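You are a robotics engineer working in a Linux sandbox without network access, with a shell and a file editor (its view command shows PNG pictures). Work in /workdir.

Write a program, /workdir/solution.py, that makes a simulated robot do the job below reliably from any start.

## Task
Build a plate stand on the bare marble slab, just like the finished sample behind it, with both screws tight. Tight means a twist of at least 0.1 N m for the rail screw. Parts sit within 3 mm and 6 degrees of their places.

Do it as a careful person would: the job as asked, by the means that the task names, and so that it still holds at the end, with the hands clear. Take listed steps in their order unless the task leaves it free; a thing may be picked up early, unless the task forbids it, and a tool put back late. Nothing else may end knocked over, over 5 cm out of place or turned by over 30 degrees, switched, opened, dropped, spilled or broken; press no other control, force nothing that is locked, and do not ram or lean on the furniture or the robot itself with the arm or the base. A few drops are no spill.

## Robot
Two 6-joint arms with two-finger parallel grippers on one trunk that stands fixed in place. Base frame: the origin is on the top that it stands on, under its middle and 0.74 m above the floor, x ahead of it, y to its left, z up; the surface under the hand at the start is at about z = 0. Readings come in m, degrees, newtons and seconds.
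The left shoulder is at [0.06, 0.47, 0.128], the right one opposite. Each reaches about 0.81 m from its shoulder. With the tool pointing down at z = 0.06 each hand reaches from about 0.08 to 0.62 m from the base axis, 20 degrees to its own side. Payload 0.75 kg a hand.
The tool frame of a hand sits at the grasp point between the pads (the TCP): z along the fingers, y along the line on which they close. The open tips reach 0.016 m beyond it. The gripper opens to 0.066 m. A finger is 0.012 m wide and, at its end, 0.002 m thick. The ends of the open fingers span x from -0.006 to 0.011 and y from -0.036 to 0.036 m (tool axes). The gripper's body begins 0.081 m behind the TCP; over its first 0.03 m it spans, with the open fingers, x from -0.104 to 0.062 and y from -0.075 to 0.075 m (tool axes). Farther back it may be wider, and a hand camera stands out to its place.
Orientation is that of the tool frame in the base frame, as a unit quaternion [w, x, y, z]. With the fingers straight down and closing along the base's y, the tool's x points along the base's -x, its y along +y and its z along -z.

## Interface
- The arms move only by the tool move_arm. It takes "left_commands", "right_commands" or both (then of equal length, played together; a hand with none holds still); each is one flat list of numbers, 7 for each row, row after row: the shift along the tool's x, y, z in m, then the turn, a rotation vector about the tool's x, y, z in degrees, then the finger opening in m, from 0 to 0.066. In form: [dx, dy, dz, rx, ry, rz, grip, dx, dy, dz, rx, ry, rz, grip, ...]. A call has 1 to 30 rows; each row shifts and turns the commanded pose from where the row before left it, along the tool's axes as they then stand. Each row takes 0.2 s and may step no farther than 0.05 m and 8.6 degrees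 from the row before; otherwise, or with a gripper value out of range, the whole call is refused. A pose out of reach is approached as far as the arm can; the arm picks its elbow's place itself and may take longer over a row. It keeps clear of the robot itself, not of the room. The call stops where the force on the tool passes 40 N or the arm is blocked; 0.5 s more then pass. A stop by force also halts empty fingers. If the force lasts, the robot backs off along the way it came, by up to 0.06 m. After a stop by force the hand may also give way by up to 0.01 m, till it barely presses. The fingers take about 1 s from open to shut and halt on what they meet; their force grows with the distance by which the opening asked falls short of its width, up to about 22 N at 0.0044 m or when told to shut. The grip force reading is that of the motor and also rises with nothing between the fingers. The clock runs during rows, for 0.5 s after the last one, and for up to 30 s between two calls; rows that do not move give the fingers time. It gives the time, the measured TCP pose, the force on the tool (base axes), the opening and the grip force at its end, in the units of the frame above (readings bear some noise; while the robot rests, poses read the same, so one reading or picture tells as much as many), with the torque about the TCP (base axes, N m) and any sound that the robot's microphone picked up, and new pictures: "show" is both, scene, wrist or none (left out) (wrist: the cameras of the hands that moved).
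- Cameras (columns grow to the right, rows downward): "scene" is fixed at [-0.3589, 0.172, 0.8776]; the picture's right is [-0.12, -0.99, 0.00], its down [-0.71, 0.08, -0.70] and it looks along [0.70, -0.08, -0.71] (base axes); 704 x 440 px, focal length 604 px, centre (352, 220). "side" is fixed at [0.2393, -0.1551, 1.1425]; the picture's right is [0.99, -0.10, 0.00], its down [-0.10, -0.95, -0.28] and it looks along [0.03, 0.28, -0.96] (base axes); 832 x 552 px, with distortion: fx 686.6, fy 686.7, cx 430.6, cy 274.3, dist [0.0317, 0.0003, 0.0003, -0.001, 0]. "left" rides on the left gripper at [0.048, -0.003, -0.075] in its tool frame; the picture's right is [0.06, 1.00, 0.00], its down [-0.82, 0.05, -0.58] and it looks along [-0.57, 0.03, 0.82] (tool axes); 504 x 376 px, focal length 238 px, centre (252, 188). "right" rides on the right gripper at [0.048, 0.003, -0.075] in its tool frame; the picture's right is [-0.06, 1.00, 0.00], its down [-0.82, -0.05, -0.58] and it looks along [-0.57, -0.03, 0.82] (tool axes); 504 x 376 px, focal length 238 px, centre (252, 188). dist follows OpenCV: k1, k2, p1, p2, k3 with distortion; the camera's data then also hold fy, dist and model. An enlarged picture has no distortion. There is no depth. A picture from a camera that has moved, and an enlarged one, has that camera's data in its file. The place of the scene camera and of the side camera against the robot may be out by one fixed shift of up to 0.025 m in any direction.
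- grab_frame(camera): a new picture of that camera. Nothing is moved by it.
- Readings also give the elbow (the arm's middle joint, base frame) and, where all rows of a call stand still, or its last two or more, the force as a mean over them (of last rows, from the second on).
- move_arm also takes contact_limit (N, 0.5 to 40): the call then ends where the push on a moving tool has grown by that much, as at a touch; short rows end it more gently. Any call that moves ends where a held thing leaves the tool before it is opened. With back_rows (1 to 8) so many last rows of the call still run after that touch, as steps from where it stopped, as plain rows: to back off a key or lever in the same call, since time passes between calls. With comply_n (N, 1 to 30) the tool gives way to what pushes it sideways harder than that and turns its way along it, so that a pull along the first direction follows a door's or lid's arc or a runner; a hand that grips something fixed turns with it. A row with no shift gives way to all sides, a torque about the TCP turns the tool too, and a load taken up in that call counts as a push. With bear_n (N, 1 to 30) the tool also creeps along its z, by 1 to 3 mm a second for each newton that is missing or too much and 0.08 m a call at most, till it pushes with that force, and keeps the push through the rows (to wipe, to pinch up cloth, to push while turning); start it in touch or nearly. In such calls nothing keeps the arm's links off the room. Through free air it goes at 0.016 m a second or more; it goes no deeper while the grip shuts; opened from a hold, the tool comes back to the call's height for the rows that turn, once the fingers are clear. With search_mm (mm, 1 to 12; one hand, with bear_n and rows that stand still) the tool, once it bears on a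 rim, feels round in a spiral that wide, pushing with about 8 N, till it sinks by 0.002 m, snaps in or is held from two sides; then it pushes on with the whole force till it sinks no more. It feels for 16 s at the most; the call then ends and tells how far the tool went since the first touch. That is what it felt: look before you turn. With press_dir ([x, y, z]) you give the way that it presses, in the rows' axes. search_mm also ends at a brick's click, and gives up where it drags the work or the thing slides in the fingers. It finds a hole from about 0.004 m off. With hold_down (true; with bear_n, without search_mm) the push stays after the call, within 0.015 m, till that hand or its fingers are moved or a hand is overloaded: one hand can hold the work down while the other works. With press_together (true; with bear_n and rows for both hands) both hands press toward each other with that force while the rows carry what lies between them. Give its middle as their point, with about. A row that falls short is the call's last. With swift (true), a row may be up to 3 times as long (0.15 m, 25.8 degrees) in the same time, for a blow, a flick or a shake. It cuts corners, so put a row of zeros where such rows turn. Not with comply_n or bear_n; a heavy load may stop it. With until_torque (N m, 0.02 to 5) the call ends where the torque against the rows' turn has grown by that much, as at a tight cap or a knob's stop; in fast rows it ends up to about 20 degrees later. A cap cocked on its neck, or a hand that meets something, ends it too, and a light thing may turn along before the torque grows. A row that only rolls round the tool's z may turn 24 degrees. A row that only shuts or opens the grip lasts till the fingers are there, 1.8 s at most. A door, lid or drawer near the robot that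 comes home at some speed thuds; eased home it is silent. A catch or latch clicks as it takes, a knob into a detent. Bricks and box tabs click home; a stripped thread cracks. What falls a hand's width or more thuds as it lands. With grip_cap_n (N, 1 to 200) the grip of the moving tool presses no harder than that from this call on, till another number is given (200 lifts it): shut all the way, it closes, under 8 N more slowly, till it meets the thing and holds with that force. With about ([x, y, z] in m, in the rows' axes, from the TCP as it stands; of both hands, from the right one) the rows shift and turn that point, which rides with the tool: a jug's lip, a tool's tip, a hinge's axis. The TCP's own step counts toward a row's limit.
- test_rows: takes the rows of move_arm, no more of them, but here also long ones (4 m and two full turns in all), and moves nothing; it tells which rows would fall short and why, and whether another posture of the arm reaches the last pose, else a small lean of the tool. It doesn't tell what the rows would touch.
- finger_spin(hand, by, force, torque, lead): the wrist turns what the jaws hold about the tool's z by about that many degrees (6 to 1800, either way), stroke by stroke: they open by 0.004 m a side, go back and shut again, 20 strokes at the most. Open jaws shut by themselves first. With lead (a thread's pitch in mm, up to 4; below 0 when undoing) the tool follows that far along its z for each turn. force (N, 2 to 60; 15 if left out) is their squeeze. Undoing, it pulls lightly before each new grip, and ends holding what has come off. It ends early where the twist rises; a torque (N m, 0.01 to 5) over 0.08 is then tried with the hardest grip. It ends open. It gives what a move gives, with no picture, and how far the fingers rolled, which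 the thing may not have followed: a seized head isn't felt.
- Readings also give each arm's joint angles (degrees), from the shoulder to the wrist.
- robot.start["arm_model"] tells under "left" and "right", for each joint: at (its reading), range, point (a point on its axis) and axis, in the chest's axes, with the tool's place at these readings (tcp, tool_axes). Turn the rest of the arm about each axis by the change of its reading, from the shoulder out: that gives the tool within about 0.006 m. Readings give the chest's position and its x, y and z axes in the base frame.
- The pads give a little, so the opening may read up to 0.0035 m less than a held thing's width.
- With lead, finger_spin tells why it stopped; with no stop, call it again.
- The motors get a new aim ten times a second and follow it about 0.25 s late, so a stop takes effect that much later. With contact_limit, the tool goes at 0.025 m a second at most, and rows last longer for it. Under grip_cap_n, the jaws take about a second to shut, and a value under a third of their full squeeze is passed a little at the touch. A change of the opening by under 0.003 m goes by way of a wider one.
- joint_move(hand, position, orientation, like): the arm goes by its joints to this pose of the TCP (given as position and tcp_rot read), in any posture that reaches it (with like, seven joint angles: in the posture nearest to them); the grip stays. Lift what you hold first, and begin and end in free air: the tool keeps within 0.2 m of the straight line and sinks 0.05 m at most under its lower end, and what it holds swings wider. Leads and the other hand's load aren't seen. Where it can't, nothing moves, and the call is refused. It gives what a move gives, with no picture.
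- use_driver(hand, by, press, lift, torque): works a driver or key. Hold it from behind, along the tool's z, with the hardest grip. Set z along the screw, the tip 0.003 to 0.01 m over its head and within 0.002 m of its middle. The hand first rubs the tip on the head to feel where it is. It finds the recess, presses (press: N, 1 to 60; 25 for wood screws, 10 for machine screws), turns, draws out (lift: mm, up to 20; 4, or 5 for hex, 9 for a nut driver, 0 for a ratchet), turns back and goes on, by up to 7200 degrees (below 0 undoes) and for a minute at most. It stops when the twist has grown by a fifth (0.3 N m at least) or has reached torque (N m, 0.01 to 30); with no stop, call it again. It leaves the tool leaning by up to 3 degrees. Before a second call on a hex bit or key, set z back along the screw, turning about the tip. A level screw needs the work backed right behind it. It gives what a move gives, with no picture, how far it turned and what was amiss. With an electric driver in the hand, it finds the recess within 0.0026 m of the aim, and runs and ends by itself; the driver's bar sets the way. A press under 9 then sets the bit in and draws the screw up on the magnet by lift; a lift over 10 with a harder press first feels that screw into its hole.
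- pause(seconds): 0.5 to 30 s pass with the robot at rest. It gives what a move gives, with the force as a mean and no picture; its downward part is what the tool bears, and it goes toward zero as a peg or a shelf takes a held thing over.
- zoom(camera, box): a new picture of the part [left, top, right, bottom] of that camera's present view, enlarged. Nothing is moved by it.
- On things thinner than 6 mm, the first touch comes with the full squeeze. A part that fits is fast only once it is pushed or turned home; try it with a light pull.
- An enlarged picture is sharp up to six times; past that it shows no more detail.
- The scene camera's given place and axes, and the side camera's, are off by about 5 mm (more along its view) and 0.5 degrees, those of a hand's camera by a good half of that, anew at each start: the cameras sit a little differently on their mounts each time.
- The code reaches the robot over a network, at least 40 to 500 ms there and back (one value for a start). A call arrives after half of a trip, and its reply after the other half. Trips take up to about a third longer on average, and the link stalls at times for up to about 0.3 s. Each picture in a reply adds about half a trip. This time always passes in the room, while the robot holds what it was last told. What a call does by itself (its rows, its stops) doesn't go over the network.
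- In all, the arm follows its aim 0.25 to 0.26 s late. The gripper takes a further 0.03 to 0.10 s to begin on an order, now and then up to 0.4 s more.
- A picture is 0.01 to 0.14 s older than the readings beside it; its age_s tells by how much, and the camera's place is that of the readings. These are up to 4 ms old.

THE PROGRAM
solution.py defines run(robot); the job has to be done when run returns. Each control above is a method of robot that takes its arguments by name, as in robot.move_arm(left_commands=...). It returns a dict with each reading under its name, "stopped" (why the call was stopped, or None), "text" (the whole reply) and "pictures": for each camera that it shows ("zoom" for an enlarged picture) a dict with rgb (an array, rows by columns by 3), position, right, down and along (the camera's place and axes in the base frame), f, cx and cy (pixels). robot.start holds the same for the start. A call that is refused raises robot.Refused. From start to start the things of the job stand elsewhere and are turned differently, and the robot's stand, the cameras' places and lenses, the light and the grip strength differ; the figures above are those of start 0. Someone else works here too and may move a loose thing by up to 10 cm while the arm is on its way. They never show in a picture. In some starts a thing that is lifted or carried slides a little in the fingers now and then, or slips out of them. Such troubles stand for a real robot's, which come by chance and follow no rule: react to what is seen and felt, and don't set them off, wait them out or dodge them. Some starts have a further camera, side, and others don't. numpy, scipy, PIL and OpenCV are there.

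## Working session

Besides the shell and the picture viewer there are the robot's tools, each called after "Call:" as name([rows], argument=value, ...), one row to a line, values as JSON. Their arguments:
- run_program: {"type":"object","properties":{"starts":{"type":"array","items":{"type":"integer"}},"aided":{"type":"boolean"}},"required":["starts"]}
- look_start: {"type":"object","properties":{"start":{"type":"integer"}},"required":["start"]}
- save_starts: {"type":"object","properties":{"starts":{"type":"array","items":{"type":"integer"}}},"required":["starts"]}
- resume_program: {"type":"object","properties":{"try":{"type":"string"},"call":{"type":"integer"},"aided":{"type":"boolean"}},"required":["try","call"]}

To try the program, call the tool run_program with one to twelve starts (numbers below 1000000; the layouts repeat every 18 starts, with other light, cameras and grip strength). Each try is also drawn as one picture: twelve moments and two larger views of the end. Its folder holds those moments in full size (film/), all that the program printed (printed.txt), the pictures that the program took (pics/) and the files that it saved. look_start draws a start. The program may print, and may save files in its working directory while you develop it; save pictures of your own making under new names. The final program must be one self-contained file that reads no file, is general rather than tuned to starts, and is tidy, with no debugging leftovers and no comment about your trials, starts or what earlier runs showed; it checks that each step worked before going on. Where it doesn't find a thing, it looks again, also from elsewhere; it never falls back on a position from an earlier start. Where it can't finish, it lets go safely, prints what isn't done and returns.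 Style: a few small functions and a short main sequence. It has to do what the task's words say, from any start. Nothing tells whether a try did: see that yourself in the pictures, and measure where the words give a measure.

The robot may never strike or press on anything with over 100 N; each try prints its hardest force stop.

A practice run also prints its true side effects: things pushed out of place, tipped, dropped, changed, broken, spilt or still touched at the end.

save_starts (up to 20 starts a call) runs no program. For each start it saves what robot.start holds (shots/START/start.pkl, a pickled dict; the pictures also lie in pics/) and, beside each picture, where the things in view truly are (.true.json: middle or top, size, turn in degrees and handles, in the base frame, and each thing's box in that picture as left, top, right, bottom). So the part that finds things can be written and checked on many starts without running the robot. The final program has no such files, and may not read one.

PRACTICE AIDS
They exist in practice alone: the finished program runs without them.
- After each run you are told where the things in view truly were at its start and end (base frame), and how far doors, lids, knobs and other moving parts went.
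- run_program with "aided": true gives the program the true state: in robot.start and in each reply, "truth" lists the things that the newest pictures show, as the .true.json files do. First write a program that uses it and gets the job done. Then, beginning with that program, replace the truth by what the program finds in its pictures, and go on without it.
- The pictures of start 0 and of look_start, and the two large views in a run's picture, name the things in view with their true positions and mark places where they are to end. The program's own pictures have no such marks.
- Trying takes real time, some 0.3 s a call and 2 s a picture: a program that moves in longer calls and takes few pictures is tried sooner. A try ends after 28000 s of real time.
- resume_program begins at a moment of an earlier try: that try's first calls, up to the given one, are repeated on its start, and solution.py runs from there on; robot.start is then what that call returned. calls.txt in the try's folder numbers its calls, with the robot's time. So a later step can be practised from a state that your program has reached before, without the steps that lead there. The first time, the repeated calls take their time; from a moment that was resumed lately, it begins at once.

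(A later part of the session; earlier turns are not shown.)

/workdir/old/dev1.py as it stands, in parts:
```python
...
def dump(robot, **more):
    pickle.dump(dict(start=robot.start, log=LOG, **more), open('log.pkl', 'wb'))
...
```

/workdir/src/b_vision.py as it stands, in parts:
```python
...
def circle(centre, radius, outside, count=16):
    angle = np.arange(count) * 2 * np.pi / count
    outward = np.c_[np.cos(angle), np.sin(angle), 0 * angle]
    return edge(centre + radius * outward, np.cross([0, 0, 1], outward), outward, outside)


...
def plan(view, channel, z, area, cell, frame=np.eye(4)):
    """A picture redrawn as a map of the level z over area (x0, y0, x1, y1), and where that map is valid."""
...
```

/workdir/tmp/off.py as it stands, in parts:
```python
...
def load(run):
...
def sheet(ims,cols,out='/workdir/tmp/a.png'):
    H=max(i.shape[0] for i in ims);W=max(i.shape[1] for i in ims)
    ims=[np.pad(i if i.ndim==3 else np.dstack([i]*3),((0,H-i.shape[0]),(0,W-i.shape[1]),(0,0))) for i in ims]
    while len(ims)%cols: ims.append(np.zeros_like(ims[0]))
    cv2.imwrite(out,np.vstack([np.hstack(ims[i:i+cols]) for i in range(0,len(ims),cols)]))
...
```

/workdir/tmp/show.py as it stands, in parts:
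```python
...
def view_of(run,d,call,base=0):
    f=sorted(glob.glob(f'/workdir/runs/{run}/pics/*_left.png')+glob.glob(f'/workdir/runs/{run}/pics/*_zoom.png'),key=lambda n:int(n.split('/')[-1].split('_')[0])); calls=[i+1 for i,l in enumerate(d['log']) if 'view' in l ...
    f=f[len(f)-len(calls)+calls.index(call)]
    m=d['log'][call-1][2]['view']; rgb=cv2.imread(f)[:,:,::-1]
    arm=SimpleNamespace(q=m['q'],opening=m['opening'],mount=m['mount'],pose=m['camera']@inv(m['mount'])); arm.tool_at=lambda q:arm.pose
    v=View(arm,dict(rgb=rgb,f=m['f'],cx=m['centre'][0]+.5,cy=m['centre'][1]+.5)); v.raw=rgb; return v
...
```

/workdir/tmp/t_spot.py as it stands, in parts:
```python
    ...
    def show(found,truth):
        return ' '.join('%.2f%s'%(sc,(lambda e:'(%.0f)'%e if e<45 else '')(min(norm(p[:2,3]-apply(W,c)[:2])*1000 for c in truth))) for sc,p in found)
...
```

```bash
cd /workdir; cat tmp/dev.py tmp/ed.py tmp/build.sh tmp/show.py; ls -d */ | head -50; ls runs 2>/dev/null | tail -30
```

```text
# ======== development tracing
import pickle, time, traceback
np.set_printoptions(suppress=True, linewidth=220, precision=1)
DEV = SimpleNamespace(calls=0, log=[], fits=[], states={}, trace=open('trace.txt', 'w'), truth=[], bench=None, stats=[], tag='', taps=0, first=0, stack=[])
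def T(*a): print(DEV.calls, *a, file=DEV.trace, flush=True)
def mm(v): return (np.array(v) * 1000).round(1)
def vec(M): e = to_vector(M); return np.r_[e[:3] * 1000, np.degrees(e[3:])].round(1)
class Spy:
    def __init__(s, robot):
        s.r = robot; s.start = robot.start; s.Refused = robot.Refused; DEV.truth = robot.start.get('truth', [])
    def __getattr__(s, name):
        def call(**k):
            try: r = getattr(s.r, name)(**k)
            except Exception as e:
                T('REFUSED', name, e); raise
            DEV.calls += 1
            if r.get('truth'): DEV.truth = r['truth']
            DEV.log.append((name, k, {a: b for a, b in r.items() if a != 'pictures'}))
            extra = [l for l in r['text'].split('\n') if not l.startswith(('clock', 'left_', 'right_', 'chest', 'left joints allow', 'every row'))]
            if extra: T('   !', name, ' / '.join(extra)[:260], 'F', r.get('left_ft_force'))
            return r
        return call
def nearest(part):
    c = [t for t in DEV.truth if part.name in t['name'].split()[-1]]
    if not c or not DEV.bench.slab.base or part.root.base is None: return ''
    p = apply(DEV.W, part.pose[:3, 3]); t = min(c, key=lambda t: norm(np.array(t['centre'][:2]) - p[:2]))
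    return 'true %s z%s tilt %s yaw %s' % (mm(t['centre'][:2]), mm(t['foot_top_z']), t['tilt'], t['yaw'])
def save_state(b):
    things = [b.slab, b.block, *b.parts, b.driver]; a = b.arm
    code = lambda base: None if base is None else 'T' if base is TABLE else 'A' if base is a else things.index(base)
    DEV.states[DEV.calls] = dict(arm={k: np.array(getattr(a, k)).tolist() for k in ('offsets', 'mount', 'stand', 'trim', 'aim', 'grip')}, W=DEV.W.tolist(),
                                 things=[(code(t.base), None if t.seat is None else t.seat.tolist(), {k: (v.tolist() if isinstance(v, np.ndarray) else v) for k, v in vars(t).items() if k in ('placed', 'tight', 'home', 'grip', 'pulled', 'taken_at')}) for t in things])
def wrap(name, before=None, after=None, owner=None):
    f = getattr(owner, name) if owner else globals()[name]
    def g(*a, **k):
        if before: before(*a, **k)
        DEV.stack.append(name)
        try: r = f(*a, **k)
        except Trouble as e:
            if not hasattr(e, 'told'): e.told = 1; T('TROUBLE in', name, ':', e); DEV.stats.append('!%d' % DEV.calls)
            raise
        finally: DEV.stack.pop()
        if after: after(r, *a, **k)
        return r
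    setattr(owner, name, g) if owner else globals().__setitem__(name, g)
def fit_done(r, fit, view, model, guess, *a, **k):
    DEV.fits.append(dict(call=view.call, where='/'.join(DEV.stack[-2:]), edges=np.float32(model(inv(fit.placed)[:3, 3])), clear=np.packbits(view.clear) if 'refit' in DEV.stack[-1:] else None, placed=fit.placed, count=fit.count, share=fit.share, guess=inv(view.camera) @ guess))
    DEV.last = fit
def view_made(r, view, arm, picture): view.call = DEV.calls; DEV.log[-1][2]['view'] = dict(camera=view.camera, f=view.f, centre=view.centre, mount=arm.mount, opening=arm.opening, q=arm.q)
def slab_known(r, b):
    DEV.bench = b; a = b.arm; DEV.W = np.eye(4); T('calibrated', np.degrees(a.offsets), vec(b.slab.pose), 'misfit %.2f n %d' % DEV.misfit)
def surveyed(r, b, things):
    T('survey', *['%s %s' % (t.name, vec(t.pose)[[0, 1, 5]]) for t in things])
    c = [t for t in DEV.truth if t['name'] == 'rail screw']
    if len(things) > 1 and c: DEV.W = shift(*(0.35, 0) if np.mean([t['centre'][0] for t in c]) > 0.15 else (0.25, 0.05 * (c[0]['centre'][1] > 0.14))) @ inv(b.slab.pose)
def mounting(b, part): DEV.bench = b; save_state(b); DEV.taps = 0; T('=== mount', part.name, b.parts.index(part))
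def moved_arm(r, arm, tool, *a, **k):
    p = DEV.bench and DEV.bench.held
    if p and 'lower' in DEV.stack[-2:]:
        H = inv(p.support.pose @ p.home); T('     to' if DEV.stack[-1] == 'lower' else '     hv', mm(apply(H @ tool @ p.seat, p.foot) - p.foot), 'at', mm(apply(H @ p.pose, p.foot) - p.foot), 'F', arm.reply['left_ft_force'], 'op', mm(arm.opening))
def lowered(r, arm, part, target): DEV.taps += 1; T('   lower', r, mm(part.height))
def refitted(r, b, thing, *a):
    f = DEV.best[0]
    T('   refit', thing.name, '#%d' % DEV.best[1], f['count'], '%.2f' % f['share'], vec(inv(f['guess']) @ f['placed']))
def inspecting(part, view): DEV.seat = part.seat
def inspected(r, part, view):
    f = DEV.best[0]
    T('   in hand', r, '#%d' % DEV.best[1], f['count'], '%.2f' % f['share'], vec(inv(DEV.seat) @ part.seat), mm(part.seat[:3, 3]), nearest(part))
def sighted(r, part, view, *a): T('   sight', part.name, DEV.last.count, '%.2f' % DEV.last.share, vec(inv(part.home) @ part.seat if part.base is part.support else part.seat), nearest(part))
def chosen(r, b, part): T('   grip', [k for k, G in enumerate(part.grips) if G is r[1]], 'spin %.0f' % np.degrees(r[0]), 'q', np.degrees(inverse(part.pose @ turn(2, r[0]) @ r[1])))
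wrap('__init__', after=fit_done, owner=Fit); wrap('__init__', after=view_made, owner=View)
wrap('calibrate', after=lambda r, arm, fits, n: setattr(DEV, 'misfit', (r[1], len(fits))))
wrap('study_slab', after=slab_known); wrap('survey', after=surveyed)
wrap('mount', mounting, lambda r, b, p: DEV.stats.append(p.name[0] + str(DEV.taps)))
wrap('lower', after=lowered); wrap('refit', after=refitted); wrap('inspect', inspecting, inspected); wrap('sight', after=sighted); wrap('move', after=moved_arm, owner=Arm); wrap('check')
wrap('choose_grip', after=chosen)
wrap('locate')
wrap('fetch', after=lambda r, b, p: T('   holding op', mm(b.arm.opening), b.arm.reply['left_gripper_force']))
def tipped(r, b): T('   tip', mm(b.driver.tip), nearest(b.driver))
def followed(r, arm, tools, *a, **k):
    if k.get('push', 0) > 5 or (len(a) > 2 and a[2] > 5): T('     push tip', mm(arm.miss(tools[-1], DEV.bench.driver.tip)), 'z', mm(apply(arm.pose, DEV.bench.driver.tip)[2]), 'q5 %.0f' % np.degrees(arm.q[5]), 'Mz', arm.reply['left_wrist_torque'][2], 'op', mm(arm.opening))
    if k.get('push') == 4: T('     twirled', mm(arm.miss(tools[-1], FINGERTIPS)), 'q5 %.0f' % np.degrees(arm.q[5]), 'Mz', arm.reply['left_wrist_torque'][2], 'Fz', arm.reply['left_ft_force'][2], 'op', mm(arm.opening))
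def step_of(name):
    def before(b, *a): DEV.bench = b; save_state(b); T('===', name)
    return before
def peaked(r, *a):
    if DEV.stack[-1:] == ['find_tip']: T('   tip scores', ['%.2f' % s for s, p in r])
wrap('touch', after=lambda r, arm, s, tip, h, aside=0: T('   touch', mm(r), 'aside', mm(aside), 'miss', mm(arm.miss(over(s, tip, r, aside=aside), tip)), nearest(s))); wrap('turn_home', after=lambda *a: DEV.stats.append('+')); wrap('twirl', after=lambda *a: setattr(DEV, 'taps', DEV.taps + 1)); wrap('resting_place', after=lambda r, b: T('   rest', vec(inv(b.driver.home @ b.driver.centre) @ r @ inv(b.driver.grip) @ b.driver.centre), 'slid', mm(b.driver.slid))); wrap('gauge', after=lambda r, b, s: T('   gauged', mm(b.driver.tip))); wrap('peaks', after=peaked); wrap('find_tip', after=tipped); wrap('follow', after=followed, owner=Arm)
wrap('run_down', lambda b, s: (step_of('run_down')(b), setattr(DEV, 'taps', 0)), lambda r, b, s: DEV.stats.append('w%d' % DEV.taps))
for name in ('take_driver', 'swing_upright', 'put_back', 'pull_block'): wrap(name, step_of(name))
wrap('drive', step_of('drive'), lambda r, b, s: DEV.stats.append('T'))
wrap('hover', owner=Arm); wrap('best_of', after=lambda r, fits: setattr(DEV, 'best', (DEV.fits[r - len(fits)], r))); wrap('insert'); wrap('back_off')
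real_run = run
def resumed(robot):
    global ST; ST = STS[min(STS, key=lambda c: abs(c - robot.start['clock']))]
    arm = Arm.__new__(Arm); arm.robot, arm.anchored = robot, True
    for k, v in ST['arm'].items(): setattr(arm, k, np.array(v) if k != 'grip' else v)
    arm.take(robot.start); b = Bench(arm); things = [b.slab, b.block, *b.parts, b.driver]; DEV.W = np.array(ST['W']); DEV.bench = b
    for t, (base, seat, placed) in zip(things, ST['things']):
        t.base = None if base is None else TABLE if base == 'T' else arm if base == 'A' else things[base]
        t.seat = None if seat is None else np.array(seat); [setattr(t, k, np.array(v) if isinstance(v, list) else v) for k, v in (placed if isinstance(placed, dict) else {'placed': placed}).items()]
    return b
def run(robot):
    t0 = time.time(); robot = Spy(robot)
    try: experiment(robot) if 'experiment' in globals() else real_run(robot)
    except Exception: T(traceback.format_exc()); print(traceback.format_exc()[-150:])
    print(' '.join(DEV.stats), '| %d calls %.0f s' % (DEV.calls, time.time() - t0))
    pickle.dump(dict(log=DEV.log, fits=DEV.fits, states=DEV.states), open('log.pkl', 'wb'))
def sub(f,a,b,n=1):
    s=open(f).read(); assert a in s,(f,a); open(f,'w').write(s.replace(a,b) if n==0 else s.replace(a,b,n))
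def cut(f,a,b,new=''):
    s=open(f).read(); i=s.index(a); j=s.index(b,i) if b else len(s); open(f,'w').write(s[:i]+new+s[j:])
A,B,C,D,E,F='src/a_base.py','src/b_vision.py','src/c_things.py','src/d_motion.py','src/e_survey.py','src/f_parts.py'; G,H='src/g_driver.py','src/h_job.py'
#!/bin/bash
cd /workdir; cat src/[a-y]_*.py "$@" > solution.py; python3 -m py_compile solution.py
#!/usr/bin/env python3
"""show.py RUN cols scale call[:where][@x,y,w] ... -> tmp/a.png with the best fit of each kind in these calls"""
import sys,pickle,glob,numpy as np,cv2
exec(open('/workdir/tmp/off.py').read().split('def load(')[0])
def vec(M): e=to_vector(M); return np.r_[e[:3]*1000,np.degrees(e[3:])].round(2)
def view_of(run,d,call,base=0):
    f=sorted(glob.glob(f'/workdir/runs/{run}/pics/*_left.png')+glob.glob(f'/workdir/runs/{run}/pics/*_zoom.png'),key=lambda n:int(n.split('/')[-1].split('_')[0])); calls=[i+1 for i,l in enumerate(d['log']) if 'view' in l[2]]
    f=f[len(f)-len(calls)+calls.index(call)]
    m=d['log'][call-1][2]['view']; rgb=cv2.imread(f)[:,:,::-1]
    arm=SimpleNamespace(q=m['q'],opening=m['opening'],mount=m['mount'],pose=m['camera']@inv(m['mount'])); arm.tool_at=lambda q:arm.pose
    v=View(arm,dict(rgb=rgb,f=m['f'],cx=m['centre'][0]+.5,cy=m['centre'][1]+.5)); v.raw=rgb; return v
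exec('def draw'+open('/workdir/tmp/off.py').read().split('def draw')[1].split('def commands')[0])
if __name__=='__main__':
    ims=[]; run=sys.argv[1]; k0=float(sys.argv[3])
    for a in sys.argv[4:]:
        if '/' in a: run,a=a.split('/')
        run=glob.glob(f'/workdir/runs/{run}*')[0].split('/')[-1]
        d=pickle.load(open(f'/workdir/runs/{run}/log.pkl','rb'))
        a,_,box=a.partition('@'); call,_,where=a.partition(':'); call=int(call); v=view_of(run,d,call); best={}
        k=k0
        if box: x,y,w=map(int,box.split(',')); k=k0*504/w
        for f in d['fits']:
            if f['call']==call and where in f['where'] and f['count']>=best.get(f['where'],f)['count']: best[f['where']]=f
        im=draw(v,k=k,gamma=.85)
        c0=v.clear
        for f in best.values():
            v.clear=c0 if f.get('clear') is None else np.unpackbits(f['clear'])[:c0.size].reshape(c0.shape); im=draw(v,f['placed'],lambda e:f['edges'],k=k,im=im)
        if box: im=im[max(0,int((y-w*.373)*k)):int((y+w*.373)*k),max(0,int((x-w/2)*k)):int((x+w/2)*k)].copy()
        cv2.putText(im,run[:3]+' '+str(call),(4,16),0,.6,(0,255,255),2); ims.append(im)
    sheet(ims,int(sys.argv[2]))
__pycache__/
old/
pics/
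runs/
shots/
src/
start0/
tmp/
053_start29
053_start30
053_start31
053_start32
053_start33
053_start43
056_start21
056_start31
056_start36
056_start37
056_start40
056_start44
056_start45
056_start46
056_start49
056_start51
056_start52
056_start53
057_start49
057_start54
057_start55
057_start56
057_start57
057_start58
057_start60
057_start61
057_start63
057_start64
057_start66
057_start68
```

```bash
cd /workdir/runs; grep -n -A70 "=== take_driver" 057_start66/trace.txt | head -90 | cut -c1-170; echo; grep -n "TROUBLE" 057_start55/trace.txt 057_start58/trace.txt | cut -c1-150
```

```text
152:337 === take_driver
153-342 survey screwdriver [531.6 -31.7 -16.2]
154-343    grip [0] spin 20 q [ 38.   61.2  39.2  39.7  54.2 -64.7]
155-346    refit screwdriver #0 159 0.64 [-0.7  1.   0.5 -0.1 -0.   0.1]
156-348    refit screwdriver #0 113 0.52 [-0.2  0.3  0.4  0.1 -0.   0. ]
157-353    holding op 33.5 32.1
158-353    rest [-10.8  -6.9   0.    0.   -0.   12. ] slid -3.6
159-363 survey screwdriver [508.7 -37.1 -13. ]
160-364    grip [0] spin 10 q [ 38.8  60.6  40.3  41.9  57.7 -70.6]
161-367    refit screwdriver #0 145 0.61 [-0.8  2.1  0.6  0.1 -0.   0.2]
162-369    refit screwdriver #0 104 0.51 [-0.3  1.7  1.3 -0.  -0.   0. ]
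163-374    holding op 33.9 33.3
164-374    rest [-11.   -5.8   0.    0.   -0.   12. ] slid -2.5
165-384 survey screwdriver [509.3 -36.7 -12.8]
166-385    grip [0] spin 10 q [ 38.7  60.5  40.6  41.8  57.4 -70.5]
167-388    refit screwdriver #0 145 0.62 [-1.   1.6  0.2  0.1 -0.   0.3]
168-390    refit screwdriver #0 94 0.46 [-0.2  1.8  1.1 -0.   0.  -0.2]
169-395    holding op 33.9 0.0
170-395    rest [-10.9  -6.4   0.    0.   -0.   12. ] slid -3.1
171-396    ! move_arm stopped in row 1 (left hand): the held thing left the tool; the commanded pose is now the measured one F [-4.5, 4.1, -1.6]
172-396 TROUBLE in follow : stopped in row 1 (left hand): the held thing left the tool; the commanded pose is now the measured one
173:400 === take_driver
174-401    grip [0] spin 10 q [ 38.5  59.4  42.6  42.3  56.8 -71.3]
175-405    refit screwdriver #0 146 0.63 [ 5.9 -0.6  0.4  0.1  0.   4.3]
176-407    refit screwdriver #0 112 0.56 [-0.1  2.   0.2  0.2 -0.   0.4]
177-412    holding op 33.5 32.7
178-412    rest [-11.   -5.6   0.    0.   -0.   12. ] slid -2.4
179-422 survey screwdriver [509.9 -34.1 -11.9]
180-423    grip [0] spin 10 q [ 38.6  59.4  42.6  42.1  56.2 -70.6]
181-426    refit screwdriver #0 147 0.62 [-1.1  1.6  0.4 -0.1 -0.   0.1]
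182-428    refit screwdriver #0 104 0.52 [ 0.   1.6  0.7  0.2 -0.   0.1]
183-433    holding op 33.1 32.9
184-433    rest [-11.   -5.8   0.    0.   -0.   12. ] slid -2.6
185-443 survey screwdriver [509.1 -34.5 -11.8]
186-444    grip [0] spin 10 q [ 38.7  59.3  43.   42.1  55.9 -70.6]
187-447    refit screwdriver #0 138 0.58 [-0.5  1.4  0.1  0.1 -0.   0.3]
188-449    refit screwdriver #0 107 0.53 [-0.4  2.   1.2 -0.  -0.  -0. ]
189-454    holding op 33.5 33.4
190-454    rest [-11.   -5.8   0.    0.   -0.   12. ] slid -2.5
191-459 TROUBLE in take_driver : the hand can't get a straight grip on the screwdriver
192:463 === take_driver
193-468 survey screwdriver [510.  -35.6 -11.8]
194-469    grip [0] spin 10 q [ 38.8  59.7  42.1  41.9  56.2 -70.2]
195-472    refit screwdriver #0 145 0.61 [-0.4  0.7 -0.   0.1 -0.  -0.2]
196-474    refit screwdriver #0 117 0.57 [-0.4  2.6  1.  -0.  -0.   0. ]
197-479    holding op 34.3 33.0
198-479    rest [-11.  -6.   0.   0.  -0.  12.] slid -2.7
199-489 survey screwdriver [508.6 -36.4 -14.5]
200-490    grip [0] spin 10 q [ 38.5  61.5  38.5  41.9  59.4 -71.3]
201-493    refit screwdriver #0 146 0.62 [-1.   2.   0.2  0.  -0.   0.2]
202-495    refit screwdriver #0 111 0.55 [-0.3  0.8  0.8  0.1 -0.   0.1]
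203-500    holding op 33.5 31.0
204-500    rest [-11.   -5.8   0.    0.   -0.   12. ] slid -2.6
205-510 survey screwdriver [508.9 -34.8 -11.9]
206-511    grip [0] spin 10 q [ 38.8  59.3  42.9  42.1  56.  -70.6]
207-514    refit screwdriver #0 148 0.63 [-0.9  1.1  0.4  0.2 -0.   0.2]
208-516    refit screwdriver #0 103 0.50 [-0.   2.3  0.8  0.   0.  -0.2]
209-521    holding op 34.3 32.7
210-521    rest [-11.1  -5.5   0.    0.   -0.   12. ] slid -2.2
211-526 TROUBLE in take_driver : the hand can't get a straight grip on the screwdriver
212:530 === take_driver
213-535 survey screwdriver [508.5 -37.3 -13.7]
214-536    grip [0] spin 10 q [ 38.7  61.1  39.3  41.8  58.5 -70.8]
215-539    refit screwdriver #0 148 0.63 [-0.8  1.4  0.2  0.1 -0.   0.3]
216-541    refit screwdriver #0 116 0.57 [-0.3  2.1  1.2 -0.1 -0.   0. ]
217-546    holding op 33.9 32.7
218-546    rest [-11.   -5.6   0.    0.   -0.   12. ] slid -2.3
219-556 survey screwdriver [508.9 -36.3 -13.1]
220-557    grip [0] spin 10 q [ 38.7  60.5  40.4  41.9  57.8 -70.8]
221-560    refit screwdriver #0 134 0.57 [-0.8  1.3  0.5  0.1 -0.   0.3]
222-562    refit screwdriver #0 103 0.51 [-0.1  1.7  0.9  0.2  0.  -0.2]
223-567    holding op 33.1 33.0
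224-567    rest [-11.  -6.   0.   0.  -0.  12.] slid -2.7
225-577 survey screwdriver [509.9 -36.  -11.5]
226-578    grip [0] spin 10 q [ 38.8  59.6  42.3  41.8  55.9 -70. ]
227-581    refit screwdriver #0 136 0.58 [-0.9  1.3  0.2  0.1 -0.   0.3]
228-583    refit screwdriver #0 102 0.50 [-0.5  1.9  0.9 -0.1 -0.  -0.1]
229-588    holding op 33.1 33.2
230-588    rest [-11.   -5.8   0.    0.   -0.   12. ] slid -2.6
231-593 TROUBLE in take_driver : the hand can't get a straight grip on the screwdriver
232:597 === take_driver
233-602 survey screwdriver [508.9 -35.2 -11.2]
234-603    grip [0] spin 10 q [ 38.9  59.   43.6  42.   55.2 -70.2]
235-606    refit screwdriver #0 135 0.57 [-0.9  2.   1.  -0.1 -0.   0.1]
236-608    refit screwdriver #0 106 0.52 [-0.1  1.4  0.9  0.2 -0.   0.1]
237-613    holding op 33.5 32.9
238-613    rest [-10.8  -6.6   0.    0.   -0.   12. ] slid -3.4
239-623 survey screwdriver [509.4 -35.9 -11.1]
240-624    grip [0] spin 10 q [ 38.9  59.1  43.2  41.9  55.2 -69.9]
241-627    refit screwdriver #0 145 0.62 [-0.9  1.3  0.5 -0.  -0.   0.2]

057_start55/trace.txt:206:447 TROUBLE in refit : the rail is not where it was
057_start58/trace.txt:165:391 TROUBLE in find_tip : the tip of the screwdriver is not seen
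057_start58/trace.txt:214:521 TROUBLE in find_tip : the tip of the screwdriver is not seen
```

```bash
cd /workdir/runs; awk '$1>=385 && $1<=452' 057_start55/trace.txt | cut -c1-170 | head -90
```

```text
385      push tip [-0.8 -0.3 -0.9] z 39.8 q5 129 Mz 0.02 op 31.6
386      push tip [-0.8 -0.4 -1. ] z 39.7 q5 125 Mz 0.03 op 31.6
387      push tip [-0.5 -0.2 -1.6] z 39.1 q5 119 Mz 0.03 op 31.6
388      push tip [-1.1 -0.1 -1.6] z 39.1 q5 115 Mz -0.01 op 31.6
389      push tip [-1.1 -0.2 -1.5] z 39.3 q5 110 Mz 0.01 op 31.6
390      push tip [-0.6  0.1 -0.6] z 40.1 q5 105 Mz 0.01 op 31.6
391      push tip [-0.7 -0.1 -0.9] z 39.9 q5 100 Mz 0.02 op 31.6
392      push tip [-0.9 -0.  -0.9] z 39.9 q5 95 Mz 0.04 op 31.6
393      push tip [-1.1 -0.  -0.7] z 40.0 q5 91 Mz 0.06 op 31.6
394      push tip [-0.8 -0.  -0.7] z 40.1 q5 85 Mz 0.03 op 31.6
395      push tip [-0.7  0.1 -0.8] z 40.0 q5 81 Mz 0.0 op 31.6
396      push tip [-0.9 -0.1 -0.7] z 40.0 q5 76 Mz -0.01 op 31.6
397      push tip [-0.8  0.  -0.8] z 39.9 q5 71 Mz 0.0 op 31.6
398      push tip [-0.9  0.1 -0.7] z 40.0 q5 66 Mz -0.01 op 31.6
399      push tip [-0.8  0.  -0.9] z 39.8 q5 61 Mz 0.01 op 31.6
400      push tip [-0.8 -0.1 -0.8] z 39.9 q5 56 Mz -0.01 op 31.6
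401      push tip [-0.7  0.3 -0.9] z 39.9 q5 51 Mz 0.01 op 31.6
402      push tip [-0.6  0.  -0.8] z 39.9 q5 46 Mz 0.01 op 31.6
403      push tip [-0.8 -0.3 -0.7] z 40.0 q5 42 Mz 0.06 op 31.6
404      push tip [-1.1  0.2 -0.8] z 40.0 q5 37 Mz 0.0 op 31.6
405      push tip [-0.8  0.4 -0.7] z 40.0 q5 32 Mz -0.01 op 31.6
406      push tip [-0.7  0.2 -0.7] z 40.0 q5 27 Mz -0.01 op 31.6
407      push tip [-0.4 -0.  -0.8] z 40.0 q5 22 Mz 0.0 op 31.6
408      push tip [-0.6  0.3 -1.7] z 39.1 q5 17 Mz -0.01 op 31.6
409      push tip [-0.5  0.3 -1.7] z 39.0 q5 12 Mz 0.03 op 31.6
410      push tip [-0.5  0.2 -1.5] z 39.2 q5 7 Mz -0.01 op 31.6
411      push tip [-0.5  0.1 -1.6] z 39.1 q5 2 Mz 0.0 op 31.6
412      push tip [-0.6  0.2 -1.5] z 39.2 q5 -3 Mz 0.03 op 31.6
413      push tip [-0.4  0.1 -1.6] z 39.1 q5 -8 Mz 0.0 op 31.6
414      push tip [-0.3 -0.  -1.6] z 39.2 q5 -13 Mz 0.01 op 31.6
415      push tip [-0.3  0.2 -1.9] z 38.9 q5 -19 Mz -0.01 op 31.6
416      push tip [-0.5 -0.1 -1.8] z 38.9 q5 -23 Mz 0.02 op 31.6
417      push tip [-0.2  2.2 -1.9] z 38.9 q5 -29 Mz 0.0 op 31.6
418      push tip [-0.   1.9 -1.9] z 38.9 q5 -33 Mz 0.01 op 31.6
419      push tip [ 0.3  1.8 -2. ] z 38.8 q5 -39 Mz 0.03 op 31.6
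420      push tip [ 0.4  1.6 -1.7] z 39.0 q5 -44 Mz 0.07 op 31.6
421      push tip [ 0.7  1.4 -1.9] z 38.8 q5 -48 Mz 0.12 op 31.6
422      push tip [ 0.7  1.2 -1.8] z 38.9 q5 -53 Mz 0.19 op 31.6
423      push tip [ 0.8  1.2 -1.8] z 38.9 q5 -59 Mz 0.13 op 31.6
424      push tip [ 1.1  1.2 -1.8] z 38.9 q5 -63 Mz 0.19 op 31.6
425      push tip [ 1.   0.7 -1.8] z 38.9 q5 -68 Mz 0.24 op 31.6
426      push tip [ 1.1  0.5 -1.9] z 38.8 q5 -73 Mz 0.29 op 31.6
427      push tip [ 1.   0.4 -1.8] z 38.9 q5 -78 Mz 0.37 op 31.6
428      push tip [ 1.2  0.7 -1.7] z 39.0 q5 -83 Mz 0.39 op 31.6
429 === drive
434    ! zoom 2.51 times; it has an f, cx and cy of its own F None
434    tip scores ['0.94', '0.67']
439    ! zoom 2.51 times; it has an f, cx and cy of its own F None
439    tip scores ['0.88', '0.63']
444    ! zoom 2.51 times; it has an f, cx and cy of its own F None
444    tip scores ['0.72', '0.42']
444    tip [-15.5  21.2 166.9] true [229.  36.] z[ 47. 255.] tilt 84 yaw -26.0
447 TROUBLE in refit : the rail is not where it was
```

```bash
cd /workdir/runs; grep -v "push tip\|! zoom" 057_start58/trace.txt | awk '$1>=350 && $1<=560' | cut -c1-150 | head -70
```

```text
352    tip scores ['0.44', '0.38']
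357    tip scores ['0.44', '0.26']
362    tip scores ['0.65', '0.28']
362    tip [ -1.5  11.5 166.8] true [230.  39.] z[ 48. 256.] tilt 86 yaw -3.0
366    refit rail #0 54 0.78 [ 0.8 -0.1 -0.2 -0.   0.   0. ]
370    touch 0.6 aside -15.0 miss [-0.4 -0.   0. ] true [390. 135.] z[10. 42.] tilt 0 yaw -71.0
376    tip scores ['0.39', '0.37']
381    tip scores ['0.39', '0.27']
386    tip scores ['0.41', '0.26']
391    tip scores ['0.37', '0.33']
391 TROUBLE in find_tip : the tip of the screwdriver is not seen
394 === put_back
394    rest [-1.3 12.8  0.   0.  -0.  -4. ] slid 0.9
402 === take_driver
407 survey screwdriver [460.8 -44.2 -11.4]
408    grip [1] spin 0 q [ 43.4  58.6  40.4  32.5  64.6 -67.9]
411    refit screwdriver #0 132 0.52 [-0.3  0.7  0.3  0.  -0.   0.5]
413    refit screwdriver #0 116 0.52 [ 0.4 -0.3  0.6  0.   0.  -0.2]
418    holding op 32.8 29.7
418 === swing_upright
424 === drive
429    tip scores ['0.41', '0.33']
434    tip scores ['0.41', '0.20']
439    tip scores ['0.51', '0.33']
444    tip scores ['0.51', '0.23']
444    tip [ -3.3  16.  167.1] true [230. -17.] z[ 49. 257.] tilt 86 yaw 5.0
447    refit rail #0 58 0.83 [ 0.1  0.1 -0.  -0.   0.  -0.1]
449    touch 5.7 aside -15.0 miss [-0.9 -0.2  0. ] true [390. 135.] z[10. 42.] tilt 0 yaw -71.0
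455    tip scores ['0.46', '0.31']
460    tip scores ['0.46', '0.22']
465    tip scores ['0.65', '0.32']
465    tip [ -9.7  15.3 172.8] true [231.  42.] z[ 55. 263.] tilt 86 yaw 2.0
465    gauged [ -9.7  15.3 172.8]
469    refit rail #0 63 0.89 [0.2 0.3 0.1 0.  0.  0. ]
475    touch -7.1 aside 0 miss [-0.4 -0.9  0. ] true [390. 135.] z[10. 42.] tilt 0 yaw -71.0
481    tip scores ['0.46', '0.35']
486    tip scores ['0.39', '0.18']
491    tip scores ['0.54', '0.29']
491    tip [ -3.8  15.5 172.8] true [231.  42.] z[ 55. 263.] tilt 86 yaw 3.0
494    refit rail #0 58 0.84 [-0.   0.4  0.  -0.  -0.  -0. ]
500    touch -6.7 aside -15.0 miss [ 0.2 -0.6  0. ] true [390. 135.] z[10. 42.] tilt 0 yaw -71.0
506    tip scores ['0.45', '0.35']
511    tip scores ['0.35', '0.31']
516    tip scores ['0.50', '0.31']
521    tip scores ['0.50', '0.45']
521 TROUBLE in find_tip : the tip of the screwdriver is not seen
524 === put_back
524    rest [-1.3 11.7  0.   0.  -0.  -4. ] slid -0.2
532 === take_driver
537 survey screwdriver [461.3 -44.3 -11.4]
538    grip [1] spin 0 q [ 43.4  58.7  40.1  32.5  64.7 -67.8]
541    refit screwdriver #0 153 0.60 [-0.3  1.   0.5  0.1 -0.   0.1]
543    refit screwdriver #0 124 0.56 [ 0.3 -0.8  0.1  0.1  0.  -0.1]
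548    holding op 32.8 29.8
548 === swing_upright
554 === drive
559    tip scores ['0.35', '0.30']
```

```bash
cd /workdir; grep -v "push tip\|! zoom" runs/057_start58/trace.txt | awk '$1>=559 && $1<=760' | grep "tip\|touch\|===" | cut -c1-130 | head -50; python3 tmp/show.py 057_start58 4 0.6 376 381 386 391 506 511 516 521
```

```text
559    tip scores ['0.35', '0.30']
564    tip scores ['0.23', '0.15']
569    tip scores ['0.56', '0.38']
574    tip scores ['0.50', '0.21']
574    tip [ -3.5  17.3 167.2] true [232. -18.] z[ 50. 259.] tilt 86 yaw 4.0
582    touch -2.7 aside -15.0 miss [-0.3  0.4  0. ] true [390. 135.] z[10. 42.] tilt 0 yaw -71.0
588    tip scores ['0.34', '0.33']
593    tip scores ['0.33', '0.16']
598    tip scores ['0.61', '0.32']
598    tip [ -8.3  15.7 164.5] true [231.  42.] z[ 47. 255.] tilt 85 yaw 2.0
608    touch 4.1 aside 0 miss [-0.   0.3  0. ] true [390. 135.] z[10. 42.] tilt 0 yaw -71.0
668    tip scores ['0.54', '0.36']
673    tip scores ['0.54', '0.31']
678    tip scores ['0.85', '0.51']
678    tip [  1.3  12.7 164.5] true [229.  41.] z[ 49. 257.] tilt 87 yaw 2.0
685    touch 0.5 aside -15.0 miss [-0.7 -0.6  0. ] true [390. 135.] z[10. 42.] tilt 0 yaw -85.0
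691    tip scores ['0.58', '0.36']
696    tip scores ['0.58', '0.31']
696    tip [  1.   11.7 164.9] true [229.  83.] z[ 46. 254.] tilt 87 yaw 2.0
702    touch 2.3 aside 0 miss [ 0.1 -0.   0. ] true [390. 135.] z[10. 42.] tilt 0 yaw -85.0
709 === drive
714    tip scores ['0.66', '0.38']
719    tip scores ['0.66', '0.31']
719    tip [  2.    7.7 164.9] true [229.  82.] z[ 45. 252.] tilt 87 yaw -4.0
727    touch 1.1 aside -15.0 miss [-0.7 -0.3  0. ] true [304. 135.] z[10. 42.] tilt 0 yaw 69.0
733    tip scores ['0.68', '0.34']
738    tip scores ['0.68', '0.26']
738    tip [  1.5   7.8 166. ] true [226.  81.] z[ 49. 256.] tilt 86 yaw -10.0
745    touch 1.6 aside 0 miss [ 0.1 -1.1  0. ] true [304. 135.] z[10. 42.] tilt 0 yaw 69.0
760 === put_back
```

View /workdir/tmp/a.png

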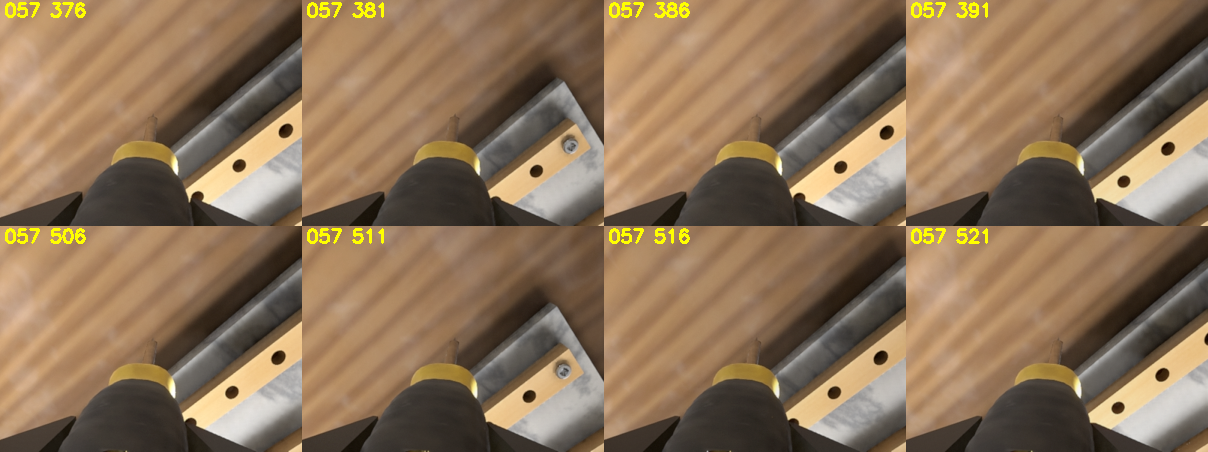

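```bash
cd /workdir; ls tmp/*.py | tr '\n' ' '; for r in runs/056* runs/057*; do echo -n "$r: "; grep "tip scores" $r/trace.txt | awk '{print $4 $5}' | tr -d "[]'" | tr '\n' ' ' | cut -c1-210; echo; done
```

```text
tmp/an1.py tmp/an10.py tmp/an11.py tmp/an12.py tmp/an13.py tmp/an14.py tmp/an15.py tmp/an16.py tmp/an17.py tmp/an18.py tmp/an19.py tmp/an2.py tmp/an20.py tmp/an21.py tmp/an22.py tmp/an23.py tmp/an24.py tmp/an25.py tmp/an26.py tmp/an27.py tmp/an28.py tmp/an29.py tmp/an3.py tmp/an4.py tmp/an5.py tmp/an6.py tmp/an7.py tmp/an8.py tmp/an9.py tmp/blk.py tmp/blk2.py tmp/dev.py tmp/drv1.py tmp/drv2.py tmp/drv3.py tmp/drv4.py tmp/drv5.py tmp/drv6.py tmp/e1.py tmp/e10.py tmp/e11.py tmp/e12.py tmp/e13.py tmp/e14.py tmp/e15.py tmp/e16.py tmp/e17.py tmp/e18.py tmp/e19.py tmp/e2.py tmp/e3.py tmp/e4.py tmp/e5.py tmp/e6.py tmp/e7.py tmp/e8.py tmp/e9.py tmp/ed.py tmp/ef.py tmp/hov.py tmp/kin.py tmp/lag.py tmp/lag2.py tmp/lag3.py tmp/last.py tmp/meas.py tmp/mkst.py tmp/mont.py tmp/off.py tmp/p1.py tmp/p2.py tmp/p3.py tmp/p4.py tmp/p5.py tmp/plot.py tmp/pol.py tmp/rd.py tmp/recal.py tmp/samp.py tmp/scr.py tmp/scr2.py tmp/scr3.py tmp/scr4.py tmp/scr5.py tmp/scr6.py tmp/sheet.py tmp/sheet2.py tmp/show.py tmp/slabmove.py tmp/st.py tmp/st_now.py tmp/state.py tmp/strokes.py tmp/t_drv.py tmp/t_drv2.py tmp/t_drv3.py tmp/t_plan.py tmp/t_screw.py tmp/t_screw2.py tmp/t_screw3.py tmp/t_spot.py tmp/tip2.py tmp/tip3.py tmp/tips.py runs/056_start21: 1.07,0.35 1.07,0.35 1.13,0.38 1.13,0.38 1.19,0.40 1.19,0.32 1.19,0.38 1.19,0.35 

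runs/056_start31: 0.80,0.36 0.41,0.17 0.42,0.25 0.97,0.12 0.94,0.33 0.55,0.25 0.57,0.16 0.91,0.14 0.97,0.23 0.45,0.26 0.45,0.32 0.78,0.16 0.94,0.23 0.50,0.21 0.50,0.19 0.92,0.16 

runs/056_start36: 2.64,0.59 2.64,0.43 2.55,0.35 2.55,0.31 2.35,0.31 2.35,0.31 2.13,0.38 2.13,0.35 2.05,0.54 2.05,0.54 1.97,0.66 1.97,0.60 

runs/056_start37: 0.58,0.25 0.54,0.17 0.51,0.14 0.46,0.16 0.76,0.28 0.57,0.17 0.62,0.14 0.66,0.24 0.59,0.15 0.62,0.15 0.74,0.30 0.64,0.16 0.72,0.34 0.59,0.19 0.64,0.15 

runs/056_start40: 2.54,0.43 2.46,0.43 2.29,0.45 2.29,0.43 2.24,0.49 2.24,0.49 2.39,0.35 2.39,0.35 

runs/056_start44: 1.59,0.48 1.59,0.42 1.66,0.46 1.66,0.44 1.66,0.26 1.66,0.26 1.56,0.22 1.56,0.22 

runs/056_start45: 1.39,0.27 1.39,0.26 1.42,0.21 1.40,0.20 1.38,0.42 1.37,0.42 1.26,0.41 1.26,0.41 1.37,0.43 1.37,0.36 1.35,0.47 1.35,0.36 

runs/056_start46: 1.42,0.52 1.42,0.52 1.43,0.61 1.43,0.61 1.63,0.84 1.63,0.81 1.49,0.68 1.49,0.67 

runs/056_start49: 2.22,0.30 2.16,0.26 1.81,0.33 1.81,0.25 1.99,0.41 1.95,0.28 1.97,0.37 1.89,0.23 

runs/056_start51: 2.11,0.62 2.11,0.62 2.00,0.48 2.00,0.48 1.88,0.45 1.88,0.45 1.84,0.39 1.84,0.35 

runs/056_start52: 1.53,0.47 1.38,0.47 1.46,0.44 1.43,0.44 0.87,0.50 0.82,0.43 0.77,0.33 0.77,0.33 1.31,0.48 1.24,0.48 1.25,0.44 1.22,0.44 1.05,0.38 0.92,0.33 0.79,0.33 0.67,0.32 0.66,0.27 0.58,0.27 0.46,0.16 0.47,0.17 1.18,0.42 

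runs/056_start53: 2.37,0.64 2.37,0.64 2.29,0.44 2.29,0.44 2.17,0.46 2.17,0.46 2.10,0.40 2.10,0.40 2.15,0.50 2.15,0.50 2.25,0.48 2.25,0.48 

runs/057_start49: 2.54,0.33 2.24,0.36 2.53,0.29 2.18,0.30 2.60,0.32 2.42,0.24 2.57,0.36 2.32,0.28 

runs/057_start54: 0.55,0.30 0.55,0.18 0.59,0.29 0.20,0.19 1.34,0.36 1.59,0.48 1.48,0.44 1.51,0.48 1.51,0.43 

runs/057_start55: 0.63,0.36 0.63,0.24 0.64,0.38 0.64,0.29 0.94,0.67 0.88,0.63 0.72,0.42 

runs/057_start56: 2.23,0.56 2.23,0.56 2.24,0.44 2.24,0.44 2.24,0.48 2.24,0.48 2.07,0.35 2.07,0.35 

runs/057_start57: 1.15,0.43 1.15,0.43 1.19,0.45 1.19,0.45 1.20,0.45 1.20,0.45 1.21,0.44 1.21,0.44 

runs/057_start58: 0.44,0.38 0.44,0.26 0.65,0.28 0.39,0.37 0.39,0.27 0.41,0.26 0.37,0.33 0.41,0.33 0.41,0.20 0.51,0.33 0.51,0.23 0.46,0.31 0.46,0.22 0.65,0.32 0.46,0.35 0.39,0.18 0.54,0.29 0.45,0.35 0.35,0.31 0.50,0.31 0.50,0.45 

runs/057_start60: 1.91,0.29 1.91,0.29 1.86,0.28 1.86,0.28 1.91,0.31 1.91,0.31 1.85,0.26 1.85,0.25 

runs/057_start61: 1.26,0.42 1.26,0.29 1.28,0.52 1.28,0.37 1.46,0.60 1.46,0.54 1.58,0.55 1.58,0.50 

runs/057_start63: 0.62,0.27 0.62,0.24 0.58,0.31 0.58,0.15 0.48,0.34 0.48,0.16 0.71,0.29 0.71,0.21 

runs/057_start64: 1.83,0.37 1.83,0.37 1.90,0.37 1.90,0.37 1.97,0.53 1.97,0.45 1.96,0.61 1.96,0.56 

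runs/057_start66: 
runs/057_start68: 
```

```bash
cd /workdir; sed -n 1,60p tmp/off.py; ls tmp/*tip* 2>/dev/null
```

```text
import sys,pickle; sys.path.insert(0,'/workdir')
import numpy as np,cv2
exec(open('/workdir/src/a_base.py').read())
import glob
for f in sorted(glob.glob('/workdir/src/[b-y]_*.py')): exec(compile(open(f).read(),f,'exec'))
np.set_printoptions(suppress=True,linewidth=200,precision=2)
Arm.anchor=lambda s:None
def load(run):
    d=pickle.load(open(f'/workdir/runs/{run}/log.pkl','rb'))
    class R: start=d['start']
    arm=Arm(R); arm.nominal=arm.mount; views=[]
    for i,(n,k,r) in enumerate(d['log']):
        if 'left_position' in r: arm.take(r)
        if 'left' in r.get('pictures',{}):
            v=View(arm,r['pictures']['left']); v.raw=r['pictures']['left']['rgb']; v.truth=r.get('truth'); v.i=i+1; v.opening=arm.opening; views.append(v)
    if d.get('offsets') is not None: arm.offsets,arm.mount,arm.stand=d['offsets'],d['mount'],d.get('stand',np.eye(4))
    return d,arm,views
def draw(v,placed=None,model=None,k=2,im=None,col=None,gamma=1):
    if im is None: im=cv2.resize((255*(v.raw[:,:,::-1]/255.)**gamma).astype('u1'),None,fx=k,fy=k,interpolation=cv2.INTER_CUBIC)
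    if model is None: return im
    E=model(inv(placed)[:3,3]); vis,found,seen,n=find_edges(v,placed,E,2)
    at=v.pixels(apply(placed,E[:,:3])); good=found&(norm(seen-at,axis=1)<1)
    for p,a,g in zip((at+.5)*k-.5,vis,good):
        if abs(p).max()<4000: cv2.circle(im,tuple((p*8).astype(int)),9,col or ((0,255,0) if g else (0,0,255) if a else (255,0,0)),-1,cv2.LINE_AA,3)
    return im
def sheet(ims,cols,out='/workdir/tmp/a.png'):
    H=max(i.shape[0] for i in ims);W=max(i.shape[1] for i in ims)
    ims=[np.pad(i if i.ndim==3 else np.dstack([i]*3),((0,H-i.shape[0]),(0,W-i.shape[1]),(0,0))) for i in ims]
    while len(ims)%cols: ims.append(np.zeros_like(ims[0]))
    cv2.imwrite(out,np.vstack([np.hstack(ims[i:i+cols]) for i in range(0,len(ims),cols)]))
def commands(d):
    t=read_tool(d['start']); C=tool_pose(t[:3,3]+[0,0,.004],0); out=[]
    global JOINT_LOW
    JOINT_LOW=JOINT_LOW-.3
    for n,k,r in d['log']:
        if n=='move_arm' and 'left_commands' in k:
            for x in np.reshape(k['left_commands'],(-1,7)): C=C@from_vector(np.r_[x[:3],np.radians(x[3:6])])
        if n=='joint_move': w,x,y,z=k['orientation']; C=pose(k['position'],Rotation.from_quat([x,y,z,w]).as_matrix())
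        out.append(C)
    return out
def load7(s):
    d,arm,views=load(f'007_start{s}'); arm.offsets,arm.mount,arm.stand,slab=pickle.load(open('/workdir/tmp/cal8.pkl','rb'))[s]
    return d,arm,views,slab
def vec(M): e=to_vector(M); return np.r_[e[:3]*1000,np.degrees(e[3:])].round(2)
def bundle(V,make,x,scale,reaches=(4,3,2,2)):
    """make(x,eye)->edges in world; fits x over views"""
    x=np.array(x,float)
    for reach in reaches:
        rows=[]
        for v in V:
            C=v.camera; eye=C[:3,3]; E=make(x,eye); vis,fo,seen,n=find_edges(v,inv(C),E,reach)
            if fo.sum()>5: rows.append((v,inv(C),eye,len(E),fo,seen[fo],n[fo]))
        def err(x):
            out=[]
            for v,P,eye,N,fo,seen,n in rows:
                E=make(x,eye); out.append(((v.pixels(apply(P,E[fo,:3]))-seen)*n).sum(1))
            return np.concatenate(out)
        x=least_squares(err,x,loss='cauchy',f_scale=.4,x_scale=scale,diff_step=None).x
    return x,err(x)
tmp/tip2.py
tmp/tip3.py
tmp/tips.py
tmp/tipset.pkl
```

```bash
cd /workdir; cat tmp/tip3.py | head -40; a=""; for r in 056_start31 056_start37 057_start54 057_start55 057_start63 056_start52 057_start57 056_start21; do c=$(grep "tip scores" runs/$r/trace.txt | sed -n '3p;4p' | awk '{print $1}'); for k in $c; do a="$a $r/$k@250,200,260"; done; done; python3 tmp/show.py 057_start58 6 0.42 $a
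```

```text
exec(open('/workdir/tmp/tip2.py').read().split("if __name__=='__main__':\n    ims=[];")[0])
def ts(drawn,cell,gap=.0004,band=.0015,sat=None,R=.0027):
    x, y = kernel_grid(0.01, cell, 0)
    x += 0.0025
    beyond = np.hypot(np.maximum(x, 0), y) - R
    inside, outside, steps = beyond < -gap, abs(beyond - .0005-band/2) < band/2, []
    for side in ((x < 0) & (y < 0), (x < 0) & (y > 0), x > 0.7 * abs(y)):
        steps.append(correlate(drawn, (outside & side) / (outside & side).sum() - (inside & side) / (inside & side).sum()))
    if sat: steps=np.tanh(np.array(steps)/sat)
    return np.pad((np.min(steps, 0) + np.mean(steps, 0))[50:-50, 50:-50], 50)
for n,c,(L,V,b,g,r) in S:
    out=[]
    for ch,kw in ((L,{}),(L-V,{}),(L-2*V,{}),(-V,{}),(L-V,dict(sat=.4)),(L-2*V,dict(sat=.6))):
        (s,p),(s2,p2)=peaks([ts(np.float32(ch),cell,**kw)],[0],area,cell,2,.008)
        out.append('%.2f/%.2f %5.1f %5.1f'%(s,s2,*p[:2,3]*1000))
    print('%-7s %3d'%(n[:3]+n[9:],c),' | '.join(out))
```

View /workdir/tmp/a.png

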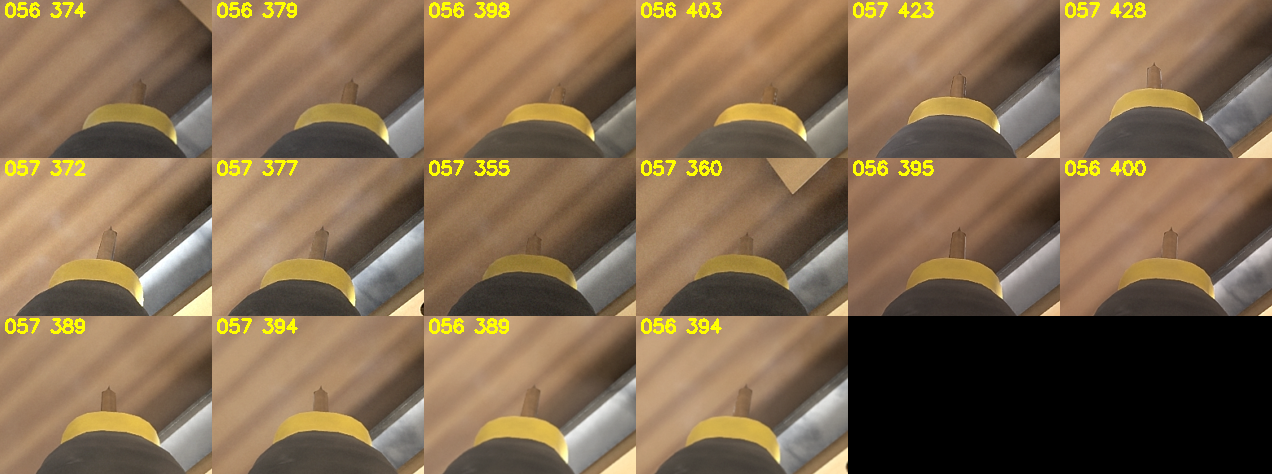

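```bash
cd /workdir; cat > tmp/tip4.py <<'E'
import sys,re
sys.argv=sys.argv[:1]
exec(open('/workdir/tmp/show.py').read().split("if __name__")[0])
area,cell=(-0.033,-0.033,0.033,0.033),0.00025
def seqs(run):
    d=pickle.load(open(f'/workdir/runs/{run}/log.pkl','rb')); out=[]; cur=[]; z=0.167
    for l in open(f'/workdir/runs/{run}/trace.txt'):
        if 'tip scores' in l: cur.append(int(l.split()[0]))
        elif re.match(r'\d+    tip \[',l) or 'TROUBLE in find_tip' in l:
            m=re.search(r'tip \[(.*?)\]',l); tip=np.array(m[1].split(),float)/1000 if m else None
            if tip is not None: z=tip[2]
            S=[]
            for c in cur:
                v=view_of(run,d,c); S.append([plan(v,ch,z,area,cell,v.arm.pose)[0] for ch in (np.log(v.bright+.01),v.vivid)])
            out.append((run,cur,tip,np.array(S))); cur=[]
    return out
A=[]
for r in sorted(glob.glob('/workdir/runs/05[67]*')): A+=seqs(r.split('/')[-1])
pickle.dump(A,open('/workdir/tmp/tipset2.pkl','wb')); print(len(A))
E
python3 tmp/tip4.py
cat > tmp/tip5.py <<'E'
exec(open('/workdir/tmp/off.py').read().split('def commands')[0])
area,cell=(-0.033,-0.033,0.033,0.033),0.00025
A=pickle.load(open('/workdir/tmp/tipset2.pkl','rb'))
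if __name__=='__main__':
  ims=[]
  for run,cur,tip,S in A:
    if run[4:] not in ('start58','start54'): continue
    D=(S[:,0]-2*S[:,1]).mean(0); im=np.uint8(np.clip((D-np.median(D[60:200,60:200]))*160+140,0,255)); im=np.dstack([im]*3)
    if tip is not None: cv2.circle(im,tuple(np.int32((tip[:2]+.033)/cell)),2,(0,0,255),-1)
    im=np.ascontiguousarray(np.rot90(im[90:,20:200])); cv2.putText(im,run[9:]+' %d n%d'%(cur[0],len(cur)),(2,14),0,.5,(0,255,255),1); ims.append(im)
  sheet(ims,7)
E
python3 tmp/tip5.py
```

```text
109
```

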